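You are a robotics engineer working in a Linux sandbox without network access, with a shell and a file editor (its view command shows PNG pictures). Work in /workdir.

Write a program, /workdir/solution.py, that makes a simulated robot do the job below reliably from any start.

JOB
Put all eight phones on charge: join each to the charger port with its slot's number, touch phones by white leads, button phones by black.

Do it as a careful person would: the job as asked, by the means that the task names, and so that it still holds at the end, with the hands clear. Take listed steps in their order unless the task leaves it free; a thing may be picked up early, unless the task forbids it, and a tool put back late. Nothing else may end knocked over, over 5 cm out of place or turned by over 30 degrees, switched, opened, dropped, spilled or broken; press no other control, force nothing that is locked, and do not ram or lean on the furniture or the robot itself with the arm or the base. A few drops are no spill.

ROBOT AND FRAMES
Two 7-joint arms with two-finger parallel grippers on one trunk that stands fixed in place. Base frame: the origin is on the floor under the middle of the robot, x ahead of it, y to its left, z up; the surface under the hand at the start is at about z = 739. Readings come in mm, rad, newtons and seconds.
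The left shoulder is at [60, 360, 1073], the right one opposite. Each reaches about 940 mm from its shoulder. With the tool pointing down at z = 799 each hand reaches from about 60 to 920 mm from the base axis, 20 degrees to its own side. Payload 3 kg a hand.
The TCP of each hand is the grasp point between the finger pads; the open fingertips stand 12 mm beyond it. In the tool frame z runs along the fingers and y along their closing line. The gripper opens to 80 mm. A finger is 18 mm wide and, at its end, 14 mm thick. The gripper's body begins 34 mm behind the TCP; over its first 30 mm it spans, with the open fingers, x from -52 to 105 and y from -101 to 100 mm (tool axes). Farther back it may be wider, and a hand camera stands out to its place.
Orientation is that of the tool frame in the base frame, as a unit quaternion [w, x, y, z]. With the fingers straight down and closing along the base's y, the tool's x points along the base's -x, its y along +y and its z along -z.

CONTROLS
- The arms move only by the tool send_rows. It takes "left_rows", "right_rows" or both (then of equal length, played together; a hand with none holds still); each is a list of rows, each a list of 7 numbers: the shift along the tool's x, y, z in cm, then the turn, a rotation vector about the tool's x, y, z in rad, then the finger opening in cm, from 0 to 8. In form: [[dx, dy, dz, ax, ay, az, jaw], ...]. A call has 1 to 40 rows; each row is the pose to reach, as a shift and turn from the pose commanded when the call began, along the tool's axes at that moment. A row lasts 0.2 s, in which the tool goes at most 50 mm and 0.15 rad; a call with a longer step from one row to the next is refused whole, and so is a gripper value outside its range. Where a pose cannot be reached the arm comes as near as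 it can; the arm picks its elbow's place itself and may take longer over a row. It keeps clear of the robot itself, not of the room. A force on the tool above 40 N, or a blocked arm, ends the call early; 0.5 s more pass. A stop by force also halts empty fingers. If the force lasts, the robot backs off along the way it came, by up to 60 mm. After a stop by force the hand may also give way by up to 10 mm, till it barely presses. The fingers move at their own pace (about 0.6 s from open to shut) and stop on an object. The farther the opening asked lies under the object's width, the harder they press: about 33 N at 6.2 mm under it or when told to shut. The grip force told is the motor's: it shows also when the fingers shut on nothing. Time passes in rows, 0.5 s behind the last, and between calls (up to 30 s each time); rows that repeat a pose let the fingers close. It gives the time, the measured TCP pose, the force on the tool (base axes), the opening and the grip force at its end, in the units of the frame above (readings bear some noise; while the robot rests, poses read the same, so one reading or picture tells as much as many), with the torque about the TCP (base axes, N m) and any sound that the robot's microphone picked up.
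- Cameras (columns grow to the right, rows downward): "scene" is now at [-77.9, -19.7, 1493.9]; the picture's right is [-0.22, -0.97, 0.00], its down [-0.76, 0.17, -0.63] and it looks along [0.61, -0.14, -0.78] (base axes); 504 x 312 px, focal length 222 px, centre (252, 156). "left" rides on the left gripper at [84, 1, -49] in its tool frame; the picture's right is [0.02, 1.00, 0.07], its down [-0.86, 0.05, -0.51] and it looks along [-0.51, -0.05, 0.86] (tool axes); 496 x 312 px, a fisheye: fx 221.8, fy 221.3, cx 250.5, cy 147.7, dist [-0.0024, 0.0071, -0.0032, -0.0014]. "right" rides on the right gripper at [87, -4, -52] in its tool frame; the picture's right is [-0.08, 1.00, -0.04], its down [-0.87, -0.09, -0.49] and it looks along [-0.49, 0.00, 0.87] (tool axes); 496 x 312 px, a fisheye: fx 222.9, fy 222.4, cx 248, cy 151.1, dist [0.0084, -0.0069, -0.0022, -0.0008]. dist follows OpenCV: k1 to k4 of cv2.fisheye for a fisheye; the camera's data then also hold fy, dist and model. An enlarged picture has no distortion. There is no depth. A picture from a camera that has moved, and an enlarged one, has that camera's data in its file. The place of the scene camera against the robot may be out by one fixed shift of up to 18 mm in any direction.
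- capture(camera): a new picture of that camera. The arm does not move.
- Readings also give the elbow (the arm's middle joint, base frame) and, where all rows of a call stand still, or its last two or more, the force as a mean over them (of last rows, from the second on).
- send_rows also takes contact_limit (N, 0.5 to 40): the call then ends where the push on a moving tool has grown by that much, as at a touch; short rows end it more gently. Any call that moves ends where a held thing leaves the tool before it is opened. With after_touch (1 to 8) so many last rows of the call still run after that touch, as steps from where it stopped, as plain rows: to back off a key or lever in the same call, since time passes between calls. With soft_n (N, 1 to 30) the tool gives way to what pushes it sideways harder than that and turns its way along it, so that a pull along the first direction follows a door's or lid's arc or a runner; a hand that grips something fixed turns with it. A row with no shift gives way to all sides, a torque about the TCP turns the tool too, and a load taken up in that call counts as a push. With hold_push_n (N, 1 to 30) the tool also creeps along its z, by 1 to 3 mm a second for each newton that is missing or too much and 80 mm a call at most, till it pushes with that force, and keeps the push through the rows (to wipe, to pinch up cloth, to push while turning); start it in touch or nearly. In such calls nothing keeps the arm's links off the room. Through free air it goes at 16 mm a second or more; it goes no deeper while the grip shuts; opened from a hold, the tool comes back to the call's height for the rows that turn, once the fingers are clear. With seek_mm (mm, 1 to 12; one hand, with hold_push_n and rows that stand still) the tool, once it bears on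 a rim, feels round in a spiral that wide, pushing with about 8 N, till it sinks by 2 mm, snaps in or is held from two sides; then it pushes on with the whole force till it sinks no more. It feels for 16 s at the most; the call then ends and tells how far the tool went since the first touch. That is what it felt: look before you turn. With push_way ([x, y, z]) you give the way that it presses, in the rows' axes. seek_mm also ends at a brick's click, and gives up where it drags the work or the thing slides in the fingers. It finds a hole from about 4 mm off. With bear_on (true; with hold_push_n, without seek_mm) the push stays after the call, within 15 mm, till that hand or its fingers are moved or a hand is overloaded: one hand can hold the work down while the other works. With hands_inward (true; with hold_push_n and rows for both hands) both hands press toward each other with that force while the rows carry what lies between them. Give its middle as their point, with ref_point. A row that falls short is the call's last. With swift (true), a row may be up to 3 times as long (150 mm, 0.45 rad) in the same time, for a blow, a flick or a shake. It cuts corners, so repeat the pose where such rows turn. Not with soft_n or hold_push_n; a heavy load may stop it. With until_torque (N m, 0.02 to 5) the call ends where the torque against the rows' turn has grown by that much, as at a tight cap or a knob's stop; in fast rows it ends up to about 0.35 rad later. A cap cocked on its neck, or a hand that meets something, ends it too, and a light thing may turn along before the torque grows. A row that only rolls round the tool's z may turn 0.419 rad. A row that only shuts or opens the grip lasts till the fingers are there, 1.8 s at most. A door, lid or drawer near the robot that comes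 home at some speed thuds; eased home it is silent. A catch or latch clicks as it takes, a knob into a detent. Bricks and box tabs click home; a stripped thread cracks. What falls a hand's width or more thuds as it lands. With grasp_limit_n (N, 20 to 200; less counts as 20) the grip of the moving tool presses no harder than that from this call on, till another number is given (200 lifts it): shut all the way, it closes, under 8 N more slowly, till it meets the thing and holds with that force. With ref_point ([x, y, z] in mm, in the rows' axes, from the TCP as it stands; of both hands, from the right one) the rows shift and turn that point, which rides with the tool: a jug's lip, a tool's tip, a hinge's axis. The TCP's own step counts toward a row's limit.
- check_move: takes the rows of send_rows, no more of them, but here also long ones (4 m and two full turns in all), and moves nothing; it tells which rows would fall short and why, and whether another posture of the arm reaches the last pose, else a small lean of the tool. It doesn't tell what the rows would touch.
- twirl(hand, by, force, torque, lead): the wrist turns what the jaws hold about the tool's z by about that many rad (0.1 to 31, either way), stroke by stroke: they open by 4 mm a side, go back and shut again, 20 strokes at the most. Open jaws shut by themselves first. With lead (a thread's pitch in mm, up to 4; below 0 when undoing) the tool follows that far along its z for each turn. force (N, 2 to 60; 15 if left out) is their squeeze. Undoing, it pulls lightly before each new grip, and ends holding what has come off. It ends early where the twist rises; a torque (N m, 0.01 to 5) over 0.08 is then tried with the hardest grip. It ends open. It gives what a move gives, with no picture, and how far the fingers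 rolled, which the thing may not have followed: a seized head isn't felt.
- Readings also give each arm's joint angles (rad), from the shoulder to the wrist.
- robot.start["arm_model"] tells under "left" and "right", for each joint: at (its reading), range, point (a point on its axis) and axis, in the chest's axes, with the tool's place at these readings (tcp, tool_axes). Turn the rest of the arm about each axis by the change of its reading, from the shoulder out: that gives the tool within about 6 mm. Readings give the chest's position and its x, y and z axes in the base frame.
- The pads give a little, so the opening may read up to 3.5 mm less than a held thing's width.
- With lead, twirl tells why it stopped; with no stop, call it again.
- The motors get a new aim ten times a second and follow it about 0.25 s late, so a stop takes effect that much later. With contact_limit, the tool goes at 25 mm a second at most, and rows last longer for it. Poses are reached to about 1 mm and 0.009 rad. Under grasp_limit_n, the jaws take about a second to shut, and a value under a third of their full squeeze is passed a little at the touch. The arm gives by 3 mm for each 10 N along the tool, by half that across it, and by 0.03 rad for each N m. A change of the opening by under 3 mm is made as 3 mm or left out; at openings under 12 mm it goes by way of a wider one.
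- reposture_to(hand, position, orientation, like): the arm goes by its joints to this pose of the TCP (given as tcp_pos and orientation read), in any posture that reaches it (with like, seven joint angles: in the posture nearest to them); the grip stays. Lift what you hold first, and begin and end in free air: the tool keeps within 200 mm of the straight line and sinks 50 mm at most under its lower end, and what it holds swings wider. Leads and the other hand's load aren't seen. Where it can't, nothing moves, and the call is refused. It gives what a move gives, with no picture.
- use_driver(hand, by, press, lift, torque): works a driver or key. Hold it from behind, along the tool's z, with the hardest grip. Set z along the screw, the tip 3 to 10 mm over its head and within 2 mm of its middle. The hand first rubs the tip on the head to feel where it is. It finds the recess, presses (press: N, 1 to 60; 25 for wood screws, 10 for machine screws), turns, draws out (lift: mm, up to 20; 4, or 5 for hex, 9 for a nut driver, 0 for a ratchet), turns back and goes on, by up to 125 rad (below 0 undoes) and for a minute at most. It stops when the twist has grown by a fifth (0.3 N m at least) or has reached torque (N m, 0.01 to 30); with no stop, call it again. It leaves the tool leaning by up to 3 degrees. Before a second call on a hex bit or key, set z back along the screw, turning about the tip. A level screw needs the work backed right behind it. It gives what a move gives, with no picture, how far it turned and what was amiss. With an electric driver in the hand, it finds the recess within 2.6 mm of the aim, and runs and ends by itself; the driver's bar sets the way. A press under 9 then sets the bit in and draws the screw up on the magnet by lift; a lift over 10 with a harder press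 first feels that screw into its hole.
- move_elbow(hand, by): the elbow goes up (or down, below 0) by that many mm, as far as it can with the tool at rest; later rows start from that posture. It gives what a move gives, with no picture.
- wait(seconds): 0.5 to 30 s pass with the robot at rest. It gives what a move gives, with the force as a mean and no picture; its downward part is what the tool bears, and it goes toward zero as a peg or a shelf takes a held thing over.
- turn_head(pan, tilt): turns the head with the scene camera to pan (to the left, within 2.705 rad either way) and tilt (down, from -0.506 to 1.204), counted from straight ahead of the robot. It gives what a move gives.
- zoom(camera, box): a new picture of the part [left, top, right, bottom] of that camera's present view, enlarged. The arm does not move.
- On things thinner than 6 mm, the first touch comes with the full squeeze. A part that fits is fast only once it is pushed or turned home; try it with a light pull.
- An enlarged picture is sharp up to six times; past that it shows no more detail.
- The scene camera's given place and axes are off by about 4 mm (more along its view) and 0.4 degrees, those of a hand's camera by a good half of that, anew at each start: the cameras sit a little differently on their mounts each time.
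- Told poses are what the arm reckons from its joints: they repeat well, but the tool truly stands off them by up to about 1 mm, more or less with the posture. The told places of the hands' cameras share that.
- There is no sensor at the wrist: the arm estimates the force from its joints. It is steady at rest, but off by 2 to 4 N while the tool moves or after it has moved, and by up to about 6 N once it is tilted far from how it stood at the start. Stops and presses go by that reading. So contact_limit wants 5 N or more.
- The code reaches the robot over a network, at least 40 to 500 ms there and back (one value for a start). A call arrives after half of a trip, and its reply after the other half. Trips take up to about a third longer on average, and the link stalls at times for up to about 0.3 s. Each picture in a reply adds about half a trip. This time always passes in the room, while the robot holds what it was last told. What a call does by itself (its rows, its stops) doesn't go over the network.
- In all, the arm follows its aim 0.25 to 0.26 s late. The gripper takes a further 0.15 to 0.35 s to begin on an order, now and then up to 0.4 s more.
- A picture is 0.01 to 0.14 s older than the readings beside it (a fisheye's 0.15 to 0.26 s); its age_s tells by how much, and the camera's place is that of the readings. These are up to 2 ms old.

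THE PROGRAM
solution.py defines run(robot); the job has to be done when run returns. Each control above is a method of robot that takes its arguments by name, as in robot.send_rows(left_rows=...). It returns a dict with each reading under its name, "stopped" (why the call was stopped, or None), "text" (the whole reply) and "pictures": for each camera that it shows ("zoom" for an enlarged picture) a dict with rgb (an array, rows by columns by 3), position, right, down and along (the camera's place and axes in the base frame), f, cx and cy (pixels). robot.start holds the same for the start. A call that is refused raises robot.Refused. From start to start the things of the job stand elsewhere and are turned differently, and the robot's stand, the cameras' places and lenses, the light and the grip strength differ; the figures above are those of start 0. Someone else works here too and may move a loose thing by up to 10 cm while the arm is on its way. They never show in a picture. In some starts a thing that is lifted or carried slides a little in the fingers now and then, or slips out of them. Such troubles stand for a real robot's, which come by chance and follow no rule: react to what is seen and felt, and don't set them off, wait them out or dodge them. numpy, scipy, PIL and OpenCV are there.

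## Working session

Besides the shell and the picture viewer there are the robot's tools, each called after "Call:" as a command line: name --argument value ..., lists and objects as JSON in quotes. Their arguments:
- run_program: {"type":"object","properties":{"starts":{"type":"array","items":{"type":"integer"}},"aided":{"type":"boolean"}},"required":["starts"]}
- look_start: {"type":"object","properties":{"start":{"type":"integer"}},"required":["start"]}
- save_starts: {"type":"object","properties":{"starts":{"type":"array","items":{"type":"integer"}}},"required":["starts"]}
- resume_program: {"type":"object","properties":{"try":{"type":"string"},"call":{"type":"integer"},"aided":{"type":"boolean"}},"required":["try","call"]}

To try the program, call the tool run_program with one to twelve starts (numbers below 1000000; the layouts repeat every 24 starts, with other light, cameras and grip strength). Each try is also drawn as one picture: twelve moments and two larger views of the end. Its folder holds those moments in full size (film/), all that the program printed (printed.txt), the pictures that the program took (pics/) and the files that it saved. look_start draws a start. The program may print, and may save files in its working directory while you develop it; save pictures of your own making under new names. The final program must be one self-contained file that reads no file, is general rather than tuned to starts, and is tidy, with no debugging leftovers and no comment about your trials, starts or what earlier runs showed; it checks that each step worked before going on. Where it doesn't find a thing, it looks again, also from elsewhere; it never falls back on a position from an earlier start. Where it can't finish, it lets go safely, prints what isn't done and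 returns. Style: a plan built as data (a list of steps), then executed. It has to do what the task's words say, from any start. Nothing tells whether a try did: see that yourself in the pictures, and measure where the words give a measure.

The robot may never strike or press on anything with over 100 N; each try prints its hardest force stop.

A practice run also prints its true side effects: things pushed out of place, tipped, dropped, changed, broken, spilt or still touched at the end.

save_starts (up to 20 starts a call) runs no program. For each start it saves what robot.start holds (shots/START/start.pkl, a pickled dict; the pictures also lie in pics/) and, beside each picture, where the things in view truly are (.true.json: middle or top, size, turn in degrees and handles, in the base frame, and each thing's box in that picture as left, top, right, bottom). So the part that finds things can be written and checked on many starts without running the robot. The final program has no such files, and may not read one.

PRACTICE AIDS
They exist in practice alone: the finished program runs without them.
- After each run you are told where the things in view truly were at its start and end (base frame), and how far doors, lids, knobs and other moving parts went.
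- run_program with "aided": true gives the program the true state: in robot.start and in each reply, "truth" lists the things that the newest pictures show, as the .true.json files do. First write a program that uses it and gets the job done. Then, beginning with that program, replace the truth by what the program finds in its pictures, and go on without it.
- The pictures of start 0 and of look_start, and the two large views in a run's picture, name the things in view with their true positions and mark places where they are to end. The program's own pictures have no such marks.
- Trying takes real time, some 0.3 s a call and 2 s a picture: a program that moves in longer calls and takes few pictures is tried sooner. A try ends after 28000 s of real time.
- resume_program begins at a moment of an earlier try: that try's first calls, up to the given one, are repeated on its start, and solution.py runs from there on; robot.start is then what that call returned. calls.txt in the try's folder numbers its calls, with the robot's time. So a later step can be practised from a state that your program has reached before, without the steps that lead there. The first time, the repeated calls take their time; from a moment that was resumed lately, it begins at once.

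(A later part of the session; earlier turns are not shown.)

```bash
cd /workdir && cat parts/30_kin.py parts/40_view.py parts/50_arm.py
```

```text
# ---------------------------------------------------------------- the arm's shape and reach

def hand_spheres():
    """Rows of x, y, z, radius in the tool frame that cover the gripper, opened for a plug."""
    body = [(x, y, z, 5) for y in np.linspace(-97, 97, 17)
            for x, z in ((-14, -39), (14, -39), (-21, -62), (21, -62), (-20, -115), (20, -115))]
    back_box = [(-50, y, z, 2) for y in (-16, 0, 16) for z in (-53, -70, -86)]
    camera = [(93, 0, -63, 20), (68, 0, -78, 9), (48, 0, -88, 9)]
    wrist = [(0, 0, z, 50) for z in (-135, -170, -207, -240)] + [(0, -62, -138, 30)]
    fingers = [(x, side * y, z, 2) for side in (-1, 1) for x in (-7, 7)
               for y, z in ((10, 10), (23, 10), (23, -6), (35, -24))]
    return np.array(fingers + body + back_box + camera + wrist, float)


HAND = hand_spheres()


def box_gap(centres, radii, boxes):
    """Smallest distance of each set of spheres (..., n, 3) from the boxes."""
    gaps = [np.linalg.norm(np.maximum(np.maximum(low - centres, centres - high), 0), axis=-1)
            for low, high in boxes]
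    return (np.min(gaps, 0) - radii).min(-1)


def placed(spheres, position, axes):
    return position[..., None, :] + spheres[:, :3] @ np.swapaxes(axes, -1, -2)


def hand_gap(pose, boxes=FIXTURES):
    return box_gap(placed(HAND, *pose), HAND[:, 3], boxes)


class Linkage:
    """Forward and inverse kinematics of one arm, for many postures at once."""

    LINK_RADII = vec(70, 70, 62, 62, 62, 62, 58, 58, 36, 36, 52, 52)

    def __init__(self, model, chest, frame):
        origin, axes = frame
        self.zero = np.array(model["at"])
        self.low, self.high = np.array(model["range"]).T
        self.points = (np.array(model["point"]) + chest - origin) @ axes
        self.axes = unit(np.array(model["axis"]) @ axes)
        self.tcp = (np.array(model["tcp"]) + chest - origin) @ axes
        self.tool = axes.T @ np.array(model["tool_axes"]).T
        self.cross = [np.cross(np.eye(3), axis) for axis in self.axes]

    def forward(self, q):
        """TCP, tool axes, joint places and joint axes of the postures q (n, 7)."""
        rot, shift = np.tile(np.eye(3), (len(q), 1, 1)), np.zeros((len(q), 3))
        points, axes = [], []
        for i, cross in enumerate(self.cross):
            points.append(rot @ self.points[i] + shift)
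            axes.append(rot @ self.axes[i])
            angle = (q[:, i] - self.zero[i])[:, None, None]
            rot = rot @ (np.eye(3) + np.sin(angle) * cross + (1 - np.cos(angle)) * (cross @ cross))
            shift = points[-1] - rot @ self.points[i]
        return rot @ self.tcp + shift, rot @ self.tool, np.stack(points, 1), np.stack(axes, 1)

    def pose(self, q):
        return tuple(part[0] for part in self.forward(q[None])[:2])

    def inverse(self, q, position, tool=None, steps=15, ease=0.0):
        """Postures near q that reach the pose, and which of them do.

        Without tool axes only the place counts; ease draws the joints off their ends.
        """
        weight = 0.0 if tool is None else 0.3
        for step in range(steps):
            tcp, now, points, axes = self.forward(q)
            twist = 0 * tcp if tool is None else rotvec_of(tool @ np.swapaxes(now, 1, 2))
            error = np.hstack([(position - tcp) / 1000, twist * weight])
            jac_t = np.concatenate([np.cross(axes, tcp[:, None] - points) / 1000, axes * weight], 2)
            jac = np.swapaxes(jac_t, 1, 2)
            drift = np.exp(8 * (self.low - q)) - np.exp(8 * (q - self.high))
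            drift *= (ease if step < steps - 6 else 0) / (np.abs(drift).max(1, keepdims=True) + 0.03)
            rest = error[..., None] - jac @ drift[..., None]
            change = drift + (jac_t @ np.linalg.solve(jac @ jac_t + 1e-5 * np.eye(6), rest))[..., 0]
            change /= np.maximum(1, np.abs(change).max(1, keepdims=True) / 0.3)
            q = np.clip(q + change, self.low + 0.01, self.high - 0.01)
        return q, np.linalg.norm(error, axis=1) < 3e-4

    def strain(self, q):
        return (np.exp(6 * (self.low - q)) + np.exp(6 * (q - self.high))).sum(-1)

    def link_centres(self, points, axes):
        """Centres of the spheres that cover the arm from the shoulder to the wrist."""
        shoulder, elbow, wrist = points[:, 1], points[:, 3], points[:, 5]
        fore = axes[:, 4] * np.sign(np.sum(axes[:, 4] * (wrist - elbow), 1, keepdims=True))
        side = axes[:, 5]
        return np.stack([
            shoulder + 60 * axes[:, 1], shoulder - 60 * axes[:, 1],
            0.6 * shoulder + 0.4 * points[:, 2], 0.3 * shoulder + 0.7 * points[:, 2],
            elbow + 50 * axes[:, 3], elbow - 50 * axes[:, 3],
            wrist - 290 * fore, wrist - 220 * fore,
            wrist - 150 * fore + 70 * side, wrist - 80 * fore + 85 * side,
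            wrist + 78 * side, wrist], 1)


# ---------------------------------------------------------------- pictures

def sample(image, pixels):
    """The image's values between its pixels, for columns and rows (..., 2)."""
    flat = pixels.reshape(-1, 2).astype(np.float32)
    padded = np.resize(flat, (-(-len(flat) // 1024), 1024, 2))
    values = cv2.remap(image, padded, None, cv2.INTER_LINEAR, borderMode=cv2.BORDER_REPLICATE)
    return values.reshape(-1, *image.shape[2:])[:len(flat)].reshape(pixels.shape[:-1] + image.shape[2:])


class View:
    """An undistorted picture whose camera is placed in a given frame."""

    def __init__(self, picture, frame, mount_error=np.zeros(6)):
        origin, axes = frame
        told = np.column_stack([picture["right"], picture["down"], picture["along"]])
        self.picture = picture
        self.axes = axes.T @ told @ turn(mount_error[3:])
        self.place = (picture["position"] + told @ mount_error[:3] - origin) @ axes
        self.focal = picture["f"]
        self.middle = vec(picture["cx"], picture["cy"]) - 0.5
        self.size = vec(*picture["rgb"].shape[1::-1])
        self.blurred = {}

    def pixels(self, points):
        seen = (points - self.place) @ self.axes
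        return self.middle + self.focal * seen[..., :2] / np.maximum(seen[..., 2:], 1)

    def shows(self, points, border=1):
        pixels = self.pixels(points)
        return ((pixels >= border) & (pixels <= self.size - 1 - border)).all(-1)

    def scale(self, point):
        """Pixels to a mm at a point."""
        return self.focal / np.linalg.norm(point - self.place)

    def at_pixels(self, pixels, blur):
        if blur not in self.blurred:
            self.blurred[blur] = cv2.GaussianBlur(self.picture["rgb"].astype(np.float32), (0, 0), blur)
        return sample(self.blurred[blur], pixels)

    def colours(self, points):
        return self.at_pixels(self.pixels(points), 0.7)

    def edge_fit(self, edges, blur):
        """From 0 to 1: how plainly the colour changes across each edge (..., 2, 3)."""
        blur = 1.5 ** round(np.log(np.clip(blur, 1, 12)) / np.log(1.5))
        ends = self.pixels(edges)
        run = ends[..., 1:, :] - ends[..., :1, :]
        across = unit(run[..., ::-1] * (1, -1)) * blur
        along = ends[..., :1, :] + run * vec(0.125, 0.375, 0.625, 0.875)[:, None]
        sides = [np.sqrt(self.at_pixels(along + way * across, blur)) for way in (-1, 1)]
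        step = np.linalg.norm((sides[0] - sides[1]).mean(-2), axis=-1)
        return step / (step + 1.5)

    def nearest_steps(self, edges):
        """For each edge: the pixel near its middle where the colour steps, and the way across, by its worth."""
        ends = self.pixels(edges)
        run = ends[:, 1] - ends[:, 0]
        across, offsets = unit(run[:, ::-1] * (1, -1)), span(5, 0.25)
        along = ends[:, :1] + run[:, None] * np.linspace(0.05, 0.95, 16)[:, None]
        profiles = self.at_pixels(along[:, None] + offsets[:, None, None] * across[:, None, None], 0.7).mean(2)
        steps = np.linalg.norm(profiles[:, 8:] - profiles[:, :-8], axis=-1)
        peak = (steps - 0.6 * steps.max(1, keepdims=True)).clip(0) + 1e-9
        strength = np.ptp(steps, axis=1) * np.linalg.norm(run, axis=1).clip(0, 30) / 30
        worth = strength / np.hypot(strength, 20) * self.shows(edges.mean(1), 6)
        return ends.mean(1) + across * (peak @ offsets[4:-4] / peak.sum(1))[:, None], across * worth[:, None]


def fit_outline(views, outline, limits, reach):
    """The values within their limits whose outline lies best on the views' edges, and how well.

    outline maps a view and values (n, k) to edges (n, m, 2, 3); reach tells how many mm it may be off.
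    """
    random = np.random.default_rng(0)
    tries = random.uniform(-1, 1, (500 * len(limits), len(limits)))
    centre = outline(views[0], tries[:1] * 0).mean((0, 1, 2))
    for width in np.geomspace(max(reach / 12, 0.3), 0.04, 4 * len(limits)):
        scores = np.mean([view.edge_fit(outline(view, tries * limits), width * view.scale(centre))
                          for view in views], (0, 2))
        best = tries[np.argsort(-scores)[:20]]
        base, one, another = best[random.integers(20, size=(3, 250))]
        jitter = random.normal(0, width / reach, base.shape)
        tries = np.vstack([best, np.clip(base + 0.6 * (one - another) + jitter, -1, 1)])

    def misses(shares, steps):
        middles = [view.pixels(outline(view, shares[None] * limits)[0]).mean(1) for view in views]
        return np.concatenate([*(((middle - pixel) * across).sum(1)
                                 for middle, (pixel, across) in zip(middles, steps)), 0.5 * shares])

    shares = best[0]
    for _ in range(3):
        steps = [view.nearest_steps(outline(view, shares[None] * limits)[0]) for view in views]
        shares = least_squares(misses, shares, args=(steps,), loss="cauchy", f_scale=0.5).x
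    global LAST; LAST = misses(shares, steps)  # dev
    return shares * limits, scores.max()


def charger_pattern(step):
    """The charger's top from above: white, with dark ports and numbers, on a darker bench."""
    x, y = np.moveaxis(grid(span(42, step), span(150, step)), -1, 0)
    off_port = np.where(np.abs(y) < 120, np.abs(y % 30 - 15), 99)
    pattern = np.where((np.abs(x + 3) < 27) & (np.abs(y) < 127), 1.0, 0.25)
    pattern[(np.abs(x) < 3) & (off_port < 6.5)] = 0.1
    pattern[(np.abs(x + 18) < 9) & (off_port < 4.5)] = 0.4
    return cv2.GaussianBlur(pattern.astype(np.float32), (0, 0), 0.8)


def match_charger(view, around, reach, yaws, rises, step):
    """Likeness, and the bench frame within the view's frame, of the best match."""
    pattern = charger_pattern(step)
    plane = grid(span(reach[0] + 42, step), span(reach[1] + 150, step), [CHARGER_TOP])[:, :, 0]
    best = (-1.0, None)
    for yaw in yaws:
        axes = turn(EZ * yaw)
        for rise in rises:
            points = plane @ axes.T + around + rise * EZ
            whiteness = view.colours(points).min(-1)
            likeness = cv2.matchTemplate(whiteness, pattern, cv2.TM_CCOEFF_NORMED)
            i, j = np.unravel_index(likeness.argmax(), likeness.shape)
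            top = points[i + pattern.shape[0] // 2, j + pattern.shape[1] // 2]
            if likeness[i, j] > best[0] and view.shows(top):
                best = (float(likeness[i, j]), (top - CHARGER_TOP * EZ, axes))
    return best


# ---------------------------------------------------------------- moving an arm

BASE = (np.zeros(3), np.eye(3))
PARKED = vec(-0.75, -0.45, 0, 2.25, 0, 1.35, 0)


def body_spheres(own, other, frame):
    """Rows of x, y, z, radius that one arm keeps out of: trunk, head, bases and the parked other arm."""
    origin, axes = frame
    trunk = [(-150, 0, z, 35) for z in range(800, 1500, 60)] + [(-105, 0, 1490, 70)]
    spheres = [(*(vec(*place) - origin) @ axes, radius) for *place, radius in trunk]
    spheres += [(*linkage.points[0] - drop * EZ, 105) for linkage in (own, other) for drop in range(0, 321, 80)]
    tcp, _, points, joint_axes = other.forward(PARKED[None])
    links = other.link_centres(points, joint_axes)[0]
    spheres += [(*shoulder + 60 * EZ, 165) for shoulder in links[:2]] + [(*tcp[0] + 70 * EZ, 170)]
    return np.vstack([spheres, np.c_[links, Linkage.LINK_RADII + 45]])


def distinct(postures, costs, apart, most):
    """Indices of the cheapest postures that differ from each other."""
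    kept, open_costs = [], costs.copy()
    while len(kept) < most and np.isfinite(open_costs).any():
        kept.append(open_costs.argmin())
        open_costs[np.abs(postures - postures[kept[-1]]).max(1) < apart] = np.inf
    return kept


@dataclass
class Way:
    """The poses of a hand that takes something, carries it through free air and ends on an exact path."""
    grasp: tuple
    through: list
    ending: list

    @property
    def above(self):
        return raised(self.grasp, 100)


class Arm:
    """One arm with its camera, commanded in its own estimate of the bench frame."""

    def __init__(self, robot, name):
        self.robot, self.name = robot, name
        self.side = 1 if name == "left" else -1
        self.other = None
        self.reply = robot.start
        self.jaw = 80.0
        self.heard = ""
        self.mount_error = np.zeros(6)
        self.sockets = dict(SOCKETS)
        self.random = np.random.default_rng(0)
        self.set_frame(BASE)
        self.lens = robot.start["pictures"][name]
        camera = View(self.lens, BASE)
        self.lens_place = (camera.place - self.position) @ self.tool
        self.lens_axes = self.tool.T @ camera.axes

    def set_frame(self, frame):
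        start = self.robot.start
        chest = vec(*start["chest position"])
        self.frame = frame
        self.linkage = Linkage(start["arm_model"][self.name], chest, frame)
        self.position, self.tool = self.measured()
        other = Linkage(start["arm_model"]["right" if self.side > 0 else "left"], chest, frame)
        self.body = body_spheres(self.linkage, other, frame)

    def reading(self, what):
        return np.array(self.reply[f"{self.name}_{what}"], float)

    def measured(self):
        origin, axes = self.frame
        tool = Rotation.from_quat(np.roll(self.reading("orientation"), -1)).as_matrix()
        return (self.reading("tcp_pos") - origin) @ axes, axes.T @ tool

    @property
    def joints(self):
        return self.reading("joint angles")

    @property
    def opening(self):
        return float(self.reading("grip_width"))

    @property
    def force(self):
        return self.reading("contact_force") @ self.frame[1]

    @property
    def camera_place(self):
        return self.position + self.tool @ self.lens_place

    def look(self, point, radius):
        """An enlarged view of the surroundings of a point."""
        seen = ((point - self.position) @ self.tool - self.lens_place) @ self.lens_axes
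        off_axis = np.arctan2(np.hypot(*seen[:2]), seen[2])
        pixel = vec(self.lens["cx"], self.lens["cy"]) + self.lens["f"] * off_axis * unit(seen[:2])
        half = self.lens["f"] * np.arctan(radius / np.linalg.norm(seen))
        size = vec(*self.lens["rgb"].shape[1::-1])
        box = np.r_[np.clip(pixel - half, 0, size - 30), np.clip(pixel + half, 30, size)]
        reply = self.robot.zoom(camera=self.name, box=[int(round(v)) for v in box])
        return View(reply["pictures"]["zoom"], self.frame, self.mount_error)

    def rows(self, poses):
        rows, twist = [], np.zeros(3)
        for place, tool in poses:
            least = rotvec_of(self.tool.T @ tool)
            twist = min(least, least - 2 * np.pi * unit(least), key=lambda way: np.linalg.norm(way - twist))
            rows.append([*(place - self.position) @ self.tool / 10, *twist, self.jaw / 10])
        return {f"{self.name}_rows": np.array(rows).tolist()}

    def follow(self, poses, pace=20.0, jaw=None, rest=0, **options):
        """Go straight from pose to pose, at so many mm a row; False if stopped on the way."""
        self.jaw = self.jaw if jaw is None else jaw
        track = in_steps([(self.position, self.tool), *poses], pace, 0.11)[1:]
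        track += track[-1:] * rest
        for first in range(0, len(track), 24):
            part = track[first:first + 24]
            self.reply = self.robot.send_rows(**self.rows(part), **options)
            self.heard += self.reply.get("heard", "")
            if self.reply["stopped"] or "out of reach" in self.reply["text"]:
                if not self.reply["stopped"]: note("SHORT", self.reply["text"][:200], self.joints)  # dev
                self.position, self.tool = self.measured()
                return False
            self.position, self.tool = part[-1]
        return True

    def glide(self, *places, **options):
        return self.follow([(place, self.tool) for place in places or [self.position]], **options)

    def swing(self, q):
        """Go by the joints to a posture; False if refused or stopped."""
        position, tool = self.linkage.pose(q)
        origin, axes = self.frame
        quaternion = np.roll(Rotation.from_matrix(axes @ tool).as_quat(), 1)
        try:
            self.reply = self.robot.reposture_to(
                hand=self.name, position=(origin + axes @ position).tolist(),
                orientation=quaternion.tolist(), like=q.tolist())
        except self.robot.Refused:
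            note("  from", self.name, self.joints, "to", q, position)  # dev
            self.reply = {**self.reply, "stopped": None}
            return False
        self.heard += self.reply.get("heard", "")
        self.position, self.tool = self.measured() if self.reply["stopped"] else (position, tool)
        return not self.reply["stopped"]

    def spheres(self, q):
        tcp, tool, points, axes = self.linkage.forward(q)
        centres = np.concatenate([self.linkage.link_centres(points, axes), placed(HAND, tcp, tool)], 1)
        return centres, np.r_[Linkage.LINK_RADII, HAND[:, 3]]

    def room(self, q, boxes):
        """For each posture, its gap to the bench, the boxes and the robot with its other arm parked."""
        centres, radii = self.spheres(q)
        padded = radii + 10 * (np.arange(len(radii)) < len(Linkage.LINK_RADII))
        gaps = [box_gap(centres, padded, boxes), (centres[..., 2] - padded).min(1) + 3]
        centres, radii = centres[:, radii > 15], radii[radii > 15]
        from_shoulder = np.linalg.norm(centres[:, None, 8:] - centres[:, :2, None], axis=-1)
        from_body = np.linalg.norm(centres[:, None, 4:] - self.body[:, None, :3], axis=-1) - self.body[:, 3:]
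        gaps += [(from_shoulder - radii[8:]).min((1, 2)) - 93, (from_body - radii[4:]).min((1, 2))]
        return np.min(gaps, 0)

    def strains(self, q, track, boxes=FIXTURES, least_room=0):
        """How hard rows along the track would be from each posture; endless if they would fail."""
        worst = np.zeros(len(q))
        for pose in track if len(q) else ():
            was, (q, good) = q, self.linkage.inverse(q, *pose, 6)
            good &= (np.abs(q - was).max(1) < 0.7) & (self.room(q, boxes) > least_room)
            worst = np.maximum(worst, np.where(good, self.linkage.strain(q), np.inf))
            if np.isinf(worst).all():
                break
        return worst

    def postures(self, poses, boxes=FIXTURES):
        """Postures at the first pose from which rows lead on through the rest, the handiest first."""
        linkage, track = self.linkage, in_steps(poses, 40, 0.25)
        if min(hand_gap(pose, boxes) for pose in track) <= 0:
            return np.zeros((0, 7))
        seeds = np.vstack([self.joints, self.joints + self.random.normal(0, 0.7, (24, 7)),
                           self.random.uniform(linkage.low, linkage.high, (70, 7))]).clip(linkage.low, linkage.high)
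        q = np.vstack([q[good] for q, good in (linkage.inverse(seeds, *track[0], 35, ease) for ease in (0, 0.1))])
        costs = 8 * self.strains(q, track, boxes) + np.linalg.norm(q - self.joints, axis=1)
        return q[distinct(q, costs, 0.25, 20)]

    def plans(self, way, last=None):
        """Chains of postures from above the grasp to where the way's ending begins, and their costs."""
        linkage = self.linkage
        if not len(self.postures([way.grasp])):
            return np.zeros((0, 1, 7)), vec()
        last = self.postures(way.ending) if last is None else last[None]
        chains, costs = last[:, None], self.strains(last, in_steps(way.ending, 40, 0.25), least_room=-6)
        stations = in_steps([way.above, *way.through, way.ending[0]], 125, 0.55)[:-1]
        for index, (place, tool) in list(enumerate(stations))[::-1]:
            if not len(chains):
                break
            parents = np.arange(240) % len(chains)
            wild = self.random.uniform(0, 1, (2, 240, 1)) * (np.arange(240) >= len(chains))[:, None]
            chains, costs = chains[parents], costs[parents]
            jitter = wild[0] * self.random.normal(0, 0.5, (240, 7))
            tilts = wild[1] * self.random.normal(0, 0.25 * (index > 0), (240, 3))
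            q, good = linkage.inverse(chains[:, 0] + jitter, place, turn(tilts) @ tool, 11)
            step = np.abs(q - chains[:, 0]).max(1)
            room = np.minimum(self.room(q, FIXTURES), self.room((q + chains[:, 0]) / 2, FIXTURES))
            tolls = (0.05 * (linkage.strain(q) + step ** 2) + 0.3 * np.linalg.norm(tilts, axis=1)
                     + 0.002 * (25 - room).clip(0))
            costs = np.where(good & (step < 0.9) & (room > 0), costs + tolls, np.inf)
            kept = distinct(q, costs, 0.3, 40)
            chains, costs = np.concatenate([q[kept, None], chains[kept]], 1), costs[kept]
        costs = costs + self.strains(chains[:, 0], in_steps([way.above, way.grasp], 40, 0.25))
        kept = distinct(chains[:, 0], costs, 0.1, 30)
        return chains[kept], costs[kept]

    def effort(self, way):
        return self.plans(way)[1].min(initial=9.0)

    def plan_on(self, way):
        """A chain of postures for the way that begins near the present posture, if there is one."""
        chains, costs = self.plans(way)
        here = self.linkage.inverse(self.joints[None], *way.above)[0]
        changes = np.abs(chains[:, 0] - here).max(1)
        return chains[np.argmin(costs + changes)] if changes.min(initial=9) < 0.6 else None

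    def route(self, goal, boxes, margin):
        """A few postures that lead to the goal, found on a roadmap of raised postures between."""
        linkage, random = self.linkage, self.random
        ends = np.array([self.joints, goal])
        tips, end_room = linkage.forward(ends)[0], self.room(ends, boxes)
        share = random.uniform(-0.3, 1.3, (70, 1)).clip(0, 1)
        wild = random.uniform(0, 1, (70, 1)) ** 2
        places = tips[0] + share * (tips[1] - tips[0]) + wild * random.normal(0, 100, (70, 3))
        places[:, 2] = random.uniform(places[:, 2].clip(0, 420), 480)
        nodes = ends[0] + share * (ends[1] - ends[0]) + wild * random.normal(0, 0.7, (70, 7))
        nodes = linkage.inverse(nodes.clip(linkage.low, linkage.high), places, None, 16, 0.05)[0]
        nodes = np.vstack([ends, nodes[self.room(nodes, boxes) > margin]])

        def passable(start, end):
            q = np.linspace(start, end, 3 + int(np.abs(end - start).max() / 0.06))
            tcp, tool = linkage.forward(q)[:2]
            needed = (end_room - 3 + 0.1 * np.linalg.norm(tcp[:, None] - tips, axis=-1)).min(1)
            stray = np.linalg.norm(tcp[:, None] - np.linspace(tcp[0], tcp[-1], 20), axis=-1).min(1)
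            return (stray.max() < 130 and tool[:, 2, 2].max() < 0
                    and tcp[:, 2].min() > tcp[[0, -1], 2].min() - 30
                    and (self.room(q, boxes) >= np.minimum(needed, margin)).all())

        tolls = 0.25 + 2 * linkage.strain(nodes)
        lengths = np.linalg.norm(nodes[:, None] - nodes, axis=-1) + tolls + tolls[:, None]
        while True:
            toward_goal = dijkstra(lengths, indices=1, return_predecessors=True)[1]
            way = [0]
            while way[-1] != 1:
                if toward_goal[way[-1]] < 0:
                    return None
                way.append(toward_goal[way[-1]])
            shut = [(i, j) for i, j in zip(way, way[1:]) if not passable(nodes[i], nodes[j])]
            if not shut:
                return nodes[way[1:]]
            for i, j in shut:
                lengths[i, j] = lengths[j, i] = 0

    def edge_over(self, q, boxes):
        """Go by rows to where a posture has the tool, if that way is free."""
        pose = self.linkage.pose(q)
        passed = [self.joints[None]]
        for step in in_steps([(self.position, self.tool), pose], 20, 0.11):
            passed.append(self.linkage.inverse(passed[-1], *step, 6)[0])
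        room = self.room(np.vstack(passed), boxes)
        note("edge_over", room.min(), room[[0, -1]], passed[-1][0] - q)  # dev
        return room.min() > min(10, room[0] - 3, room[-1] - 3) and self.follow([pose])

    def can_follow(self, poses):
        poses = [(self.position, self.tool), *poses]
        if np.isinf(self.strains(self.joints[None], in_steps(poses, 40, 0.25), least_room=-6)[0]):
            note("CANNOT follow from", self.joints)  # dev
            return False
        reply = self.robot.check_move(**self.rows(in_steps(poses, 1000, 0.6)[1:41]))
        if "every row" not in reply["text"]: note("CANNOT", reply["text"])  # dev
        return "fall short" not in reply["text"]

    def travel(self, goals, boxes=WITH_CORDS, later=()):
        """Go through free air to one of the postures, from which the later poses can be reached."""
        self.other.park()
        for goal in goals[:3]:
            for margin in (20, 20, 12, 5):
                stops = self.route(goal, boxes, margin)
                if stops is None:
                    note("no route", margin, self.joints, goal)  # dev
                    continue
                if all(self.swing(q) or not self.reply["stopped"] and self.edge_over(q, boxes) for q in stops):
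                    if not later or self.can_follow(later):
                        return True
                    break
                if self.reply["stopped"]:
                    raise Setback(f"the {self.name} arm met something on its way")
        return False

    def park(self):
        if np.abs(self.joints - PARKED).max() > 0.2 and not self.travel([PARKED] * 2):
            raise Setback(f"the {self.name} arm finds no way back")


def set_out(arms, way):
    """Bring the arm that is best for a way above its grasp; returns that arm, if any can do it."""
    offers = []
    for arm in arms:
        chains, costs = arm.plans(way)
        note("plans", arm.name, costs[:3])  # dev
        costs = costs + np.linalg.norm(chains[:, 0] - arm.joints, axis=1) / 10
        if len(chains):
            offers.append((costs.min(), arm, chains[distinct(chains[:, 0], costs, 0.4, 3), 0]))
    for _, arm, goals in sorted(offers, key=lambda offer: offer[0]):
        if arm.travel(goals, later=[way.grasp]):
            return arm
    return None
```

```bash
cd /workdir && cat parts/60_station.py parts/65_chart.py; cat dev/sum.py dev/show.py dev/lib.py dev/plan.py dev/mk.py dev/sub.py
```

```text
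# ---------------------------------------------------------------- finding the station

def find_station(robot, arms):
    """Find the charger with the head's camera, turning the head if need be."""
    pan, tilt = robot.start["head pan, tilt"]
    size = vec(*robot.start["pictures"]["scene"]["rgb"].shape[1::-1])
    box = np.r_[size // 4, 3 * size // 4].astype(int).tolist()
    for aside, lower in ((0, 0), (0.4, 0), (-0.4, 0), (0, 0.25), (0, -0.25), (0.8, 0), (-0.8, 0)):
        if aside or lower:
            robot.turn_head(pan=pan + aside, tilt=min(tilt + lower, 1.2))
        view = View(robot.zoom(camera="scene", box=box)["pictures"]["zoom"], BASE)
        likeness, frame = match_charger(view, vec(500, -50, BENCH_HEIGHT), (220, 450),
                                        np.radians(span(24, 3)), [0], 3)
        if likeness > 0.65:
            for arm in arms:
                arm.set_frame(frame)
            return
    raise Setback("the charger is nowhere to be seen")


def find_rim(views, place, rim, reach, rise=0.0):
    """Where the mouth of a port or socket shows near its place, and how plainly."""
    shift, score = fit_outline(views, lambda view, shifts: place + rim + shifts[:, None, None],
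                               vec(reach, reach, rise), reach)
    return place + shift, score


def sight_station(arm):
    """Pictures of the ports and sockets with the hand turned several ways."""
    stands = [(vec(20, 0, 290), attitude(np.pi, 0.2)), (vec(60, 0, 260), attitude(np.pi, 0)),
              (vec(110, 0, 270), attitude(arm.side * 1.9, 0.3)),
              (vec(110, 0, 270), attitude(-arm.side * 1.9, 0.3)),
              (vec(30, 0, 250), attitude(np.pi, -0.6))]
    sights = [(CHARGER_TOP * EZ, 130), (vec(128, 88, 144), 85), (vec(128, -88, 144), 85)]
    likeness, pictures = 0.0, []
    for stand in stands:
        if not arm.travel(arm.postures([stand]), FIXTURES):
            continue
        if likeness < 0.65:
            likeness, frame = match_charger(arm.look(CHARGER_TOP * EZ, 190), 0 * EZ, (50, 50),
                                            np.radians(span(4, 0.5)), span(21, 3), 2)
            arm.set_frame(nested(arm.frame, frame) if likeness >= 0.65 else arm.frame)
        else:
            pictures += [arm.look(middle, radius).picture for middle, radius in sights
                         if unit(arm.camera_place - middle)[2] > 0.55]
    return pictures


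def fit_station(arm, pictures, reach):
    """Fit the bench frame and the seat of the hand's camera to the ports and sockets."""
    sightings = []
    for picture in pictures:
        view = View(picture, arm.frame, arm.mount_error)
        for index, (place, rim) in enumerate(LANDMARKS):
            if view.shows(place, 25) and unit(view.place - place)[2] > 0.55:
                found, score = find_rim([view], place, rim, reach)
                if score > 0.4:
                    sightings.append((picture, index, view.pixels(found), view.scale(found)))
    if len(sightings) < 20:
        raise Setback(f"the {arm.name} hand sees too little of the station")

    def misfit(values):
        frame = nested(arm.frame, (values[:3], turn(EZ * values[3] / 300)))
        mount_error = values[4:10] / (1, 1, 1, 300, 300, 300)
        places = np.array([place for place, _ in LANDMARKS])
        places[8:] = places[8:] @ turn(EZ * values[10] / 300) + values[11:]
        misses = [(View(picture, frame, mount_error).pixels(places[index]) - pixel) / scale
                  for picture, index, pixel, scale in sightings]
        doubts = values[4:] * np.r_[[0.12] * 3, [0.25] * 3, [0.8] * 4]
        return np.r_[np.ravel(misses), doubts], frame, mount_error, places

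    best = least_squares(lambda values: misfit(values)[0], np.zeros(14), loss="soft_l1", f_scale=0.3)
    misses, frame, arm.mount_error, places = misfit(best.x)
    arm.sockets = dict(zip(SOCKETS, places[8:]))
    arm.set_frame(frame)
    note("calibrated", arm.name, len(sightings), np.median(np.abs(misses)), (np.abs(misses) > 1.5).sum(), best.x, frame[0], rotvec_of(frame[1])[2])  # dev
    return np.median(np.abs(misses))


def calibrate(arm):
    pictures = sight_station(arm)
    fit_station(arm, pictures, 9)
    if fit_station(arm, pictures, 3) > 0.5:
        raise Setback(f"the {arm.name} hand's pictures of the station do not agree")


# ---------------------------------------------------------------- finding the leads

MAP = grid(np.arange(-230, 330), np.arange(-520, 520), [4])[:, :, 0]
OVER_LANE, OVER_SIDE, OVER_BACK = vec(0, 215, 390), vec(110, 230, 390), vec(185, 90, 410)


def hidden(points, eye, boxes):
    """Which points have one of the boxes between them and the eye."""
    result = np.zeros(points.shape[:-1], bool)
    for box in boxes:
        ends = [(corner - points) / (eye - points + 1e-6) for corner in box]
        result |= np.minimum(*ends).max(-1).clip(0) < np.maximum(*ends).min(-1)
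    return result


def plug_pattern(kind):
    """Points on and around a lying plug, and how much of each it covers."""
    points = grid(np.arange(-46, 23), span(14, 1), [0]).reshape(-1, 3)
    x, y = points[:, 0], np.abs(points[:, 1])
    half = np.select([x > kind.pin, x > 0, x >= -BODY, x >= -BODY - SLEEVE],
                     [-9, kind.pin_width / 2, kind.width / 2 + 0.3, 2.8], 1.7)
    cover = cv2.GaussianBlur(np.clip(half - y + 0.5, 0, 1).reshape(69, 29), (0, 0), 0.9).ravel()
    near = (x < kind.pin + 8) & (y < np.where(x < -BODY - SLEEVE, 7, kind.width / 2 + 5))
    return points[near], cover[near]


class Chart:
    """The bench from above, a pixel to the mm, with the leads that stand out from it."""

    def __init__(self, views):
        image, total = np.zeros(MAP.shape), np.zeros(MAP.shape[:2])
        for view in views:
            pixels = view.pixels(MAP)
            weight = np.clip(np.minimum(pixels, view.size - 1 - pixels).min(-1) / 30, 0, 1)
            weight *= (view.focal / 500) ** 4
            image += view.at_pixels(pixels, 0.7) * weight[..., None]
            total += weight
        eye = views[0].place
        self.side = int(np.sign(eye[1]))
        screens = [*STATION + [[-2], [2]], *STATION[3:] + (BODY + SLEEVE) * EZ, MAINS_CORD]
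        self.seen = (total > 0) & ~hidden(MAP, eye, screens)
        self.seen &= MAP[..., 1] * self.side > np.where(MAP[..., 0] < -30, -110, -40)
        self.bench = self.seen & ((MAP[..., :2] > BENCH_TOP[0]) & (MAP[..., :2] < BENCH_TOP[1])).all(-1)
        self.image = image / (total[..., None] + 1e-9)
        red, green, blue = np.moveaxis(np.log(self.image + 8), -1, 0)
        self.bright = self.standing_out((green + blue) / 2)
        self.dark = self.standing_out(-red)
        self.grey = self.standing_out(blue - red)
        self.cords = {"white": self.bright.clip(0, 1),
                      "black": np.sqrt(self.dark.clip(0) * (self.grey + 0.03).clip(0))}
        covered = (self.bright > 0.45) | (self.grey * (self.dark.clip(0) + 0.3) > 0.08)
        self.clutter = np.float32(covered & self.bench)

    def standing_out(self, layer):
        """A layer less the bare bench around each point."""
        usual = np.median(layer[self.bench])
        coded = np.where(self.bench, np.clip(128 + 110 * (layer - usual), 0, 255),
                         255 * (MAP.sum(-1) % 2))
        ground = (cv2.medianBlur(coded.astype(np.uint8), 51) - 127.5) / 110 + usual
        return ((layer - ground) * self.seen).astype(np.float32)

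    @staticmethod
    def read(layer, points):
        return sample(layer, (points - MAP[0, 0])[..., 1::-1])

    def plug_near(self, spot, kind, colour):
        """The plug of that kind which matches best around a spot."""
        layer = self.bright if colour == "white" else self.grey
        points, cover = plug_pattern(kind)
        points = points + BODY / 2 * EX
        yaw = 0.0
        for shifts, turns, stride in ((grid(span(21, 3), span(2, 2), [0]), span(180, 10), 3),
                                      (grid(span(2, 1), span(1.5, 0.75), [0]), span(8, 2), 1)):
            shifts, yaws = shifts.reshape(-1, 3), yaw + np.radians(turns)
            across = np.swapaxes(turn(yaws[:, None] * EZ), 1, 2)
            values = self.read(layer, spot + (shifts[:, None] + points[::stride]) @ across[:, None])
            values = values.clip(-0.05)
            likeness = (unit(values - values.mean(-1, keepdims=True))
                        @ unit(cover[::stride] - cover[::stride].mean()))
            i, j = np.unravel_index(likeness.argmax(), likeness.shape)
            spot, yaw = spot + shifts[j] @ across[i], yaws[i]
        place = vec(*spot[:2], kind.thick / 2) + BODY / 2 * heading(yaw)
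        return Plug(kind, colour, place, yaw, likeness[i, j])

    def plugs(self, colour, least=0.75):
        """The loose plugs of one colour."""
        layer, faintest = (self.bright, 0.4) if colour == "white" else (self.grey, 0.1)
        disc = cv2.getStructuringElement(cv2.MORPH_ELLIPSE, (7, 7))
        thick = cv2.GaussianBlur(cv2.morphologyEx(layer * self.bench, cv2.MORPH_OPEN, disc), (0, 0), 6)
        peaks = (thick == cv2.dilate(thick, np.ones((9, 9)))) & (thick > faintest / 2)
        found = [self.plug_near(spot, kind, colour)
                 for spot in MAP[peaks][np.argsort(-thick[peaks])[:40]]
                 for kind in (CHARGER_PLUG, PHONE_PLUGS[colour])]
        kept = []
        for plug in sorted(found, key=lambda plug: -plug.likeness):
            tail = plug.at(np.arange(-45, -10)[:, None])
            is_white = np.median(self.read(self.bright, tail)) > 0.45
            apart = [np.linalg.norm(plug.at(-BODY / 2) - other.at(-BODY / 2)) for other in kept]
            whole = self.read(np.float32(self.seen), plug.at(vec(3, -12, -27)[:, None])).min() > 0.5
            if plug.likeness > least and whole and is_white == (colour == "white") and min(apart, default=99) > 10:
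                kept.append(plug)
        return kept

    def trace(self, plug, end=None):
        """The cord from a plug on, in steps of 4 mm, and how plainly it shows (up to an end plug)."""
        layer, in_sight = self.cords[plug.colour], np.float32(self.bench)
        full = np.median(self.read(layer, plug.at(-BODY - SLEEVE - np.arange(8)[:, None]))) + 1e-3
        tracks, angles, scores = plug.at(-BODY - SLEEVE)[None, None], vec(plug.yaw + np.pi), vec(0)
        bends, last_bends, arrivals = span(0.45, 0.05), vec(0), []
        for step in range(1, int(CORD / 4) + 5):
            tried = angles[:, None] + bends
            points, aside = tracks[:, -1:] + 4 * heading(tried), 4 * heading(tried + np.pi / 2)
            on, left, right = (np.minimum(self.read(layer, points + way * aside) / full, 1.1)
                               for way in (0, 1, -1))
            gain = np.where(self.read(in_sight, points) > 0.5, on - 0.4 * np.minimum(left, right), 0.55)
            totals = scores[:, None] + gain - 2 * bends ** 2 - 12 * (bends - last_bends[:, None]) ** 2
            if end:
                to_go = np.linalg.norm(points - end.at(-BODY - SLEEVE), axis=-1)
                totals -= 0.3 * (to_go - max(CORD + 8 - 4 * step, 5)).clip(0)
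            order = np.argsort(-totals, axis=None)[:4000]
            cells = np.rint(np.dstack([points[..., :2] / 2.5, tried / 0.2])).reshape(-1, 3)[order]
            order = order[np.sort(np.unique(cells @ (1e6, 1e3, 1), return_index=True)[1])[:700]]
            i, j = np.unravel_index(order, totals.shape)
            tracks = np.concatenate([tracks[i], points[i, j, None]], 1)
            angles, scores, last_bends = tried[i, j], totals[i, j], bends[j]
            if end and abs(4 * step - CORD) < 20:
                there = (to_go[i, j] < 5) & (np.cos(angles - end.yaw) > 0.8)
                arrivals += list(zip(tracks[there], scores[there] / step))
        return max(arrivals, key=lambda arrival: arrival[1], default=(tracks[0], 0.0))

    def cord(self, plug):
        """Points along a plug and its cord."""
        return np.vstack([plug.at(vec(5, -5, -15, -25)[:, None]), self.trace(plug)[0]])

    def partner(self, plug, ends):
        """The end that the cord from a charger plug leads to, if it shows."""
        scores = {end: self.trace(plug, end)[1] for end in ends}
        note("partners", plug.place[:2].round(), [round(float(t), 2) for t in scores.values()])  # dev
        return max((end for end in ends if scores[end] > 0.7), key=scores.get, default=None)

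    def littered(self, centre, yaw, along, across, but=()):
        """How many square mm of leads lie in two strips beside a line, but for one given cord."""
        points = grid(np.arange(*along), np.r_[np.arange(*across), -np.arange(*across)], [0])
        points = centre + points.reshape(-1, 3) @ turn(EZ * yaw).T
        points = points[self.read(self.clutter, points) > 0.5]
        if len(but) and len(points):
            points = points[np.linalg.norm((points[:, None] - but)[..., :2], axis=-1).min(1) > 11]
        return len(points)

    def beside(self, plug):
        """How many square mm of leads lie where leaning fingers would take the plug."""
        half = plug.kind.width / 2
        return self.littered(plug.at(-GRIP_BACK), plug.yaw, (-5, 12), (half + 3.5, half + 19))


def survey(arms, side, stand):
    """Chart one side of the bench, with that side's arm if it reaches the stand."""
    pose = stand * (1, side, 1), attitude(side * np.pi / 2, 0.2)
    tiles = [(50, 200, 340), (-75, 90, 165), (-75, 340, 165), (180, 340, 165), (200, 120, 165)]
    for arm in sorted(arms, key=lambda arm: arm.side != side):
        goals = arm.postures([pose], WITH_CORDS)
        if len(goals) and arm.travel(goals):
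            chart = Chart([arm.look(vec(x, side * y, 0), radius) for x, y, radius in tiles])
            cv2.imwrite(f"chart{CALLS[0]:04d}.png", chart.image[::-1, ::-1, ::-1].astype(np.uint8))  # dev
            return chart
    return None


"""sum.py RUN [starts]: one compact line of events for each try"""
import sys,glob,re
for f in sorted(glob.glob(f'/workdir/runs/{sys.argv[1]}_start*/log.txt'),key=lambda f:int(re.findall(r'start(\d+)',f)[0])):
    s=re.findall(r'start(\d+)',f)[0]
    if sys.argv[2:] and s not in sys.argv[2:]: continue
    out=[];probes=0
    for l in open(f):
        m=re.match(r'\[(\d+) (\d+)s\] +(.*)',l)
        if not m: continue
        c,t,x=m.groups(); w=x.split()
        if x.startswith('STEP connect'): out.append(f'#{w[2]}@{c}')
        elif w[0]=='rock' and out[-1]!='rock': out.append('rock')
        elif w[0]=='probe': probes+=1
        elif w[0]=='SEATED': out.append(('C' if w[1]=='16' else 'P')+(str(probes) if probes>1 else '')); probes=0
        elif w[0]=='move_lead': out.append('m' if w[3]=='16' else 's')
        elif w[0]=='SETBACK': out.append(f'!{c}:'+' '.join(w[1:]).replace('the ','')[:26]); probes=0
        elif w[0] in('UNPLUG','PRESS','REFUSED','CANNOT','STOPPED','SHORT','FORCE','PULLED','MOVED','EMPTY','HEARD','PUT'): out.append(f'{w[0]}@{c}')
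    o=[]
    for e in out:
        if o and e[0]!='#' and '@' in e and o[-1].split('@')[0]==e.split('@')[0]: o[-1]+='+'
        else: o.append(e)
    print(s,f'({t}s):',' '.join(o))
"""show.py run cols size calls..."""
import sys,glob,os,cv2
sys.path.insert(0,'/workdir/dev')
from mont import mont
def fileof(run,call):
    run='/workdir/runs/'+run
    z=[int(c[0]) for c in (l.split() for l in open(f'{run}/calls.txt')) if len(c)>3 and c[3]=='zoom']
    files=sorted(glob.glob(f'{run}/pics/*_zoom.png'),key=lambda f:int(os.path.basename(f).split('_')[0]))
    z=z[len(z)-len(files):]
    k=min(range(len(z)),key=lambda i:abs(z[i]-call)); return files[k],z[k]
if __name__=='__main__':
    run=sys.argv[1]; ims=[]; size=int(sys.argv[3])
    for a in sys.argv[4:]:
        if '_' in a: run=a; continue
        if a[0]=='c': f,c=f'/workdir/runs/{run}/chart{int(a[1:]):04d}.png',a
        elif a=='end': f,c=sorted(glob.glob(f'/workdir/runs/{run}/film/*'))[-1],a
        else: f,c=fileof(run,int(a))
        im=cv2.imread(f); s=size/max(im.shape[:2]); im=cv2.resize(im,None,fx=s,fy=s,interpolation=cv2.INTER_AREA if s<1 else cv2.INTER_CUBIC)
        cv2.putText(im,f'{run[9:]}:{c}',(4,16),0,.55,(0,255,255),1); ims.append(im)
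    mont(ims,'/workdir/pics/a.png',int(sys.argv[2]),size)
import glob,sys,json,os,time,pickle
for _f in sorted(glob.glob('/workdir/parts/*.py')): exec(compile(open(_f).read(),_f,'exec'))
sys.path.insert(0,'/workdir/dev')
from tri import load
from mont import mont
np.set_printoptions(precision=2,suppress=True,linewidth=170)
def save(img,name='a'): cv2.imwrite(f'/workdir/pics/{name}.png',np.clip(img,0,255).astype(np.uint8)[:,:,::-1])
def tile(ims,cols):
    H=max(i.shape[0] for i in ims);W=max(i.shape[1] for i in ims);rows=-(-len(ims)//cols)
    o=np.zeros((rows*(H+2),cols*(W+2),3),np.float32)
    for k,i in enumerate(ims): o[k//cols*(H+2):k//cols*(H+2)+i.shape[0],k%cols*(W+2):k%cols*(W+2)+i.shape[1]]=i
    return o
def picof(run,call):
    calls=[l.split() for l in open(f'{run}/calls.txt')]
    z=[int(c[0]) for c in calls if len(c)>3 and c[3]=='zoom']
    files=sorted(glob.glob(f'{run}/pics/*_zoom.png'),key=lambda f:int(os.path.basename(f).split('_')[0]))
    z=z[len(z)-len(files):]
    return load(files[z.index(call)][:-4])
def px(p,s=1): return (int(round((519-p[1])*s)),int(round((329-p[0])*s)))
def draw(chart,plugs=(),lines=(),layer=None):
    im=np.ascontiguousarray(np.clip((chart.image if layer is None else np.dstack([layer]*3))[::-1,::-1],0,255).astype(np.uint8))
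    for l in lines:
        for p in l: cv2.circle(im,px(p),1,(0,255,255),-1)
    for p in plugs:
        c=(255,0,0) if p.kind is CHARGER_PLUG else (0,255,0)
        cv2.line(im,px(p.at(-24)),px(p.at(0)),c,1);cv2.circle(im,px(p.at(p.kind.pin)),2,c,-1)
        cv2.putText(im,f'{p.likeness:.2f}',px(p.place+vec(12,20,0)),0,.4,c,1)
    return im
def charts(s,r='012'):
    run=f'runs/{r}_start{s}';d=pickle.load(open(run+'/frames.pkl','rb'))
    return {n:Chart([View(picof(run,k),d[n][0],d[n][1]) for k in d[n][2]]) for n in d}
KINDS={16:CHARGER_PLUG,12:PHONE_PLUGS['white'],10:PHONE_PLUGS['black'],9.5:PHONE_PLUGS['black'],12.4:PHONE_PLUGS['white']}
def asview(d):
    v=View.__new__(View); v.__dict__.update(d); v.blurred={}; return v
def overlay(v,edges,s=1,col=(0,255,0)):
    im=cv2.resize(np.ascontiguousarray(v.picture['rgb']),None,fx=s,fy=s,interpolation=cv2.INTER_CUBIC)
    for a,b in (v.pixels(edges)+.5)*s-.5: cv2.line(im,tuple(int(x*16) for x in a),tuple(int(x*16) for x in b),col,1,cv2.LINE_AA,4)
    return im
def fits(run):
    for f in sorted(glob.glob(run+'/fit*.pkl'),key=lambda f:int(f.split('fit')[-1][:-4])):
        d,w,pose=pickle.load(open(f,'rb'))[:3]; yield asview(d),KINDS[w],pose
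class Mock:
    class Refused(Exception): pass
    def __init__(s,n):
        s.start=pickle.load(open(f'/workdir/shots/{n}/start.pkl','rb')); s.state=dict(s.start); s.n=0
        s.link={h:Linkage(s.start['arm_model'][h],vec(*s.start['chest position']),BASE) for h in ('left','right')}
    def put(s,h,q):
        p,T=[a[0] for a in s.link[h].forward(np.array(q)[None])[:2]]
        s.state=dict(s.state,**{h+'_joint angles':list(q),h+'_tcp_pos':p,h+'_orientation':np.roll(Rotation.from_matrix(T).as_quat(),1)},stopped=None,text=''); s.n+=1; return s.state
    def reposture_to(s,hand,position,orientation,like): return s.put(hand,like)
    def send_rows(s,**k):
        h='left' if 'left_rows' in k else 'right'; q=np.array(s.state[h+'_joint angles'])[None]; p,T=[a[0] for a in s.link[h].forward(q)[:2]]; ok=True
        for r in np.array(k[h+'_rows']): q,g=s.link[h].inverse(q,p+T@r[:3]*10,T@turn(r[3:6]),5); ok&=g[0]
        r=s.put(h,q[0]); r['text']='' if ok else 'out of reach'; return r
def mock(n):
    r=Mock(n); L,R=Arm(r,'left'),Arm(r,'right'); L.other,R.other=R,L
    d=pickle.load(open(f'/workdir/runs/012_start{n}/frames.pkl','rb'))
    for a in (L,R): a.set_frame(d[a.name][0]); a.swing(PARKED)
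    return L,R
def trace(run):
    out=[];f=open(f'/workdir/runs/{run}/trace.pkl','rb')
    while True:
        try: out.append(pickle.load(f))
        except EOFError: return out
def state(run,call):
    import re
    n=max(k for k in (int(re.findall(r'state(\d+)',f)[0]) for f in glob.glob(f'/workdir/runs/{run}/state*.pkl')) if k<=call)
    return pickle.load(open(f'/workdir/runs/{run}/state{n}.pkl','rb'))
def mock_at(run,call):
    st=state(run,call); r=Mock.__new__(Mock); r.start=st['start']
    for p in r.start['pictures'].values(): p['rgb']=np.zeros(p['rgb'],np.uint8)
    r.n=0; r.link={h:Linkage(r.start['arm_model'][h],vec(*r.start['chest position']),BASE) for h in ('left','right')}
    r.state=[t[3] for t in trace(run) if t[0]<=call and 'left_tcp_pos' in t[3]][-1]
    job=Job(r); job.__dict__.update(st['job'])
    for a in job.arms: a.__dict__.update(st['arms'][a.name]); a.reply=r.state; a.set_frame(a.frame)
    return job
Mock.check_move=lambda s,**k: {'text':'all'}
KINDS[12.5]=PHONE_PLUGS['white']
def plug_over(v,kind,pose,s=1):
    e=plug_edges(kind,((v.place-pose[0])@pose[1])[None])[0]@pose[1].T+pose[0]; return overlay(v,e,s)
def oldfits(run):
    for f in sorted(glob.glob(f'/workdir/runs/{run}/fit*.pkl'),key=lambda f:int(f.split('fit')[-1][:-4])):
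        d,w,found,pose,lim=pickle.load(open(f,'rb')); yield asview(d),KINDS[w],found,pose,lim
exec(open('/workdir/dev/lib.py').read())
note=lambda *a:None
PLUGS=pickle.load(open('/workdir/dev/plugs.pkl','rb'))
def job_of(s): 
    j=mock_at(f'017_start{s}',40); j.in_port={}
    for a in j.arms: a.swing(PARKED)
    return j
def leads(s):
    out=[]
    for col,side,ns in (('black',-1,(8,7)),('black',1,(6,5)),('white',-1,(4,3)),('white',1,(2,1))):
        ps=sorted([Plug(CHARGER_PLUG,c,p,y) for c,k,p,y in PLUGS[s] if k and c==col and p[1]*side>0],key=lambda p:abs(p.place[0]+40))
        out+=[(n,side,p) for n,p in zip(ns,ps)]
    return out
def ef(j,poses): return ''.join('-' if e>8 else str(min(9,int(e*10))) for e in (a.effort(poses) for a in j.arms))
"""mk.py [run call] [extra.py]: builds solution.py, with the state for a resume"""
import sys,glob,base64,re
a=sys.argv[1:]
src=''.join(open(f).read() for f in sorted(glob.glob('/workdir/parts/*.py')))
if a and a[-1].endswith('.py'): src+='\n'+open(a.pop()).read()
if a:
    run,call=a[0],int(a[1])
    n=max(k for k in (int(re.findall(r'state(\d+)',f)[0]) for f in glob.glob(f'/workdir/runs/{run}/state*.pkl')) if k<=call)
    src=src.replace('RESUME = None',f'RESUME = ({call}, {base64.b64encode(open(f"/workdir/runs/{run}/state{n}.pkl","rb").read())!r})')
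    print('state',n)
compile(src,'solution.py','exec')
open('/workdir/solution.py','w').write(src)
def sub(f,*pairs):
    s=open('/workdir/parts/'+f).read()
    for a,b in zip(pairs[::2],pairs[1::2]):
        assert s.count(a)==1,(f,a,s.count(a)); s=s.replace(a,b)
    open('/workdir/parts/'+f,'w').write(s)
def between(f,a,b,new):
    s=open('/workdir/parts/'+f).read(); assert s.count(a)==1,(a,s.count(a)); i=s.index(a); j=s.index(b,i+1) if b else len(s)
    open('/workdir/parts/'+f,'w').write(s[:i]+new+s[j:])
```

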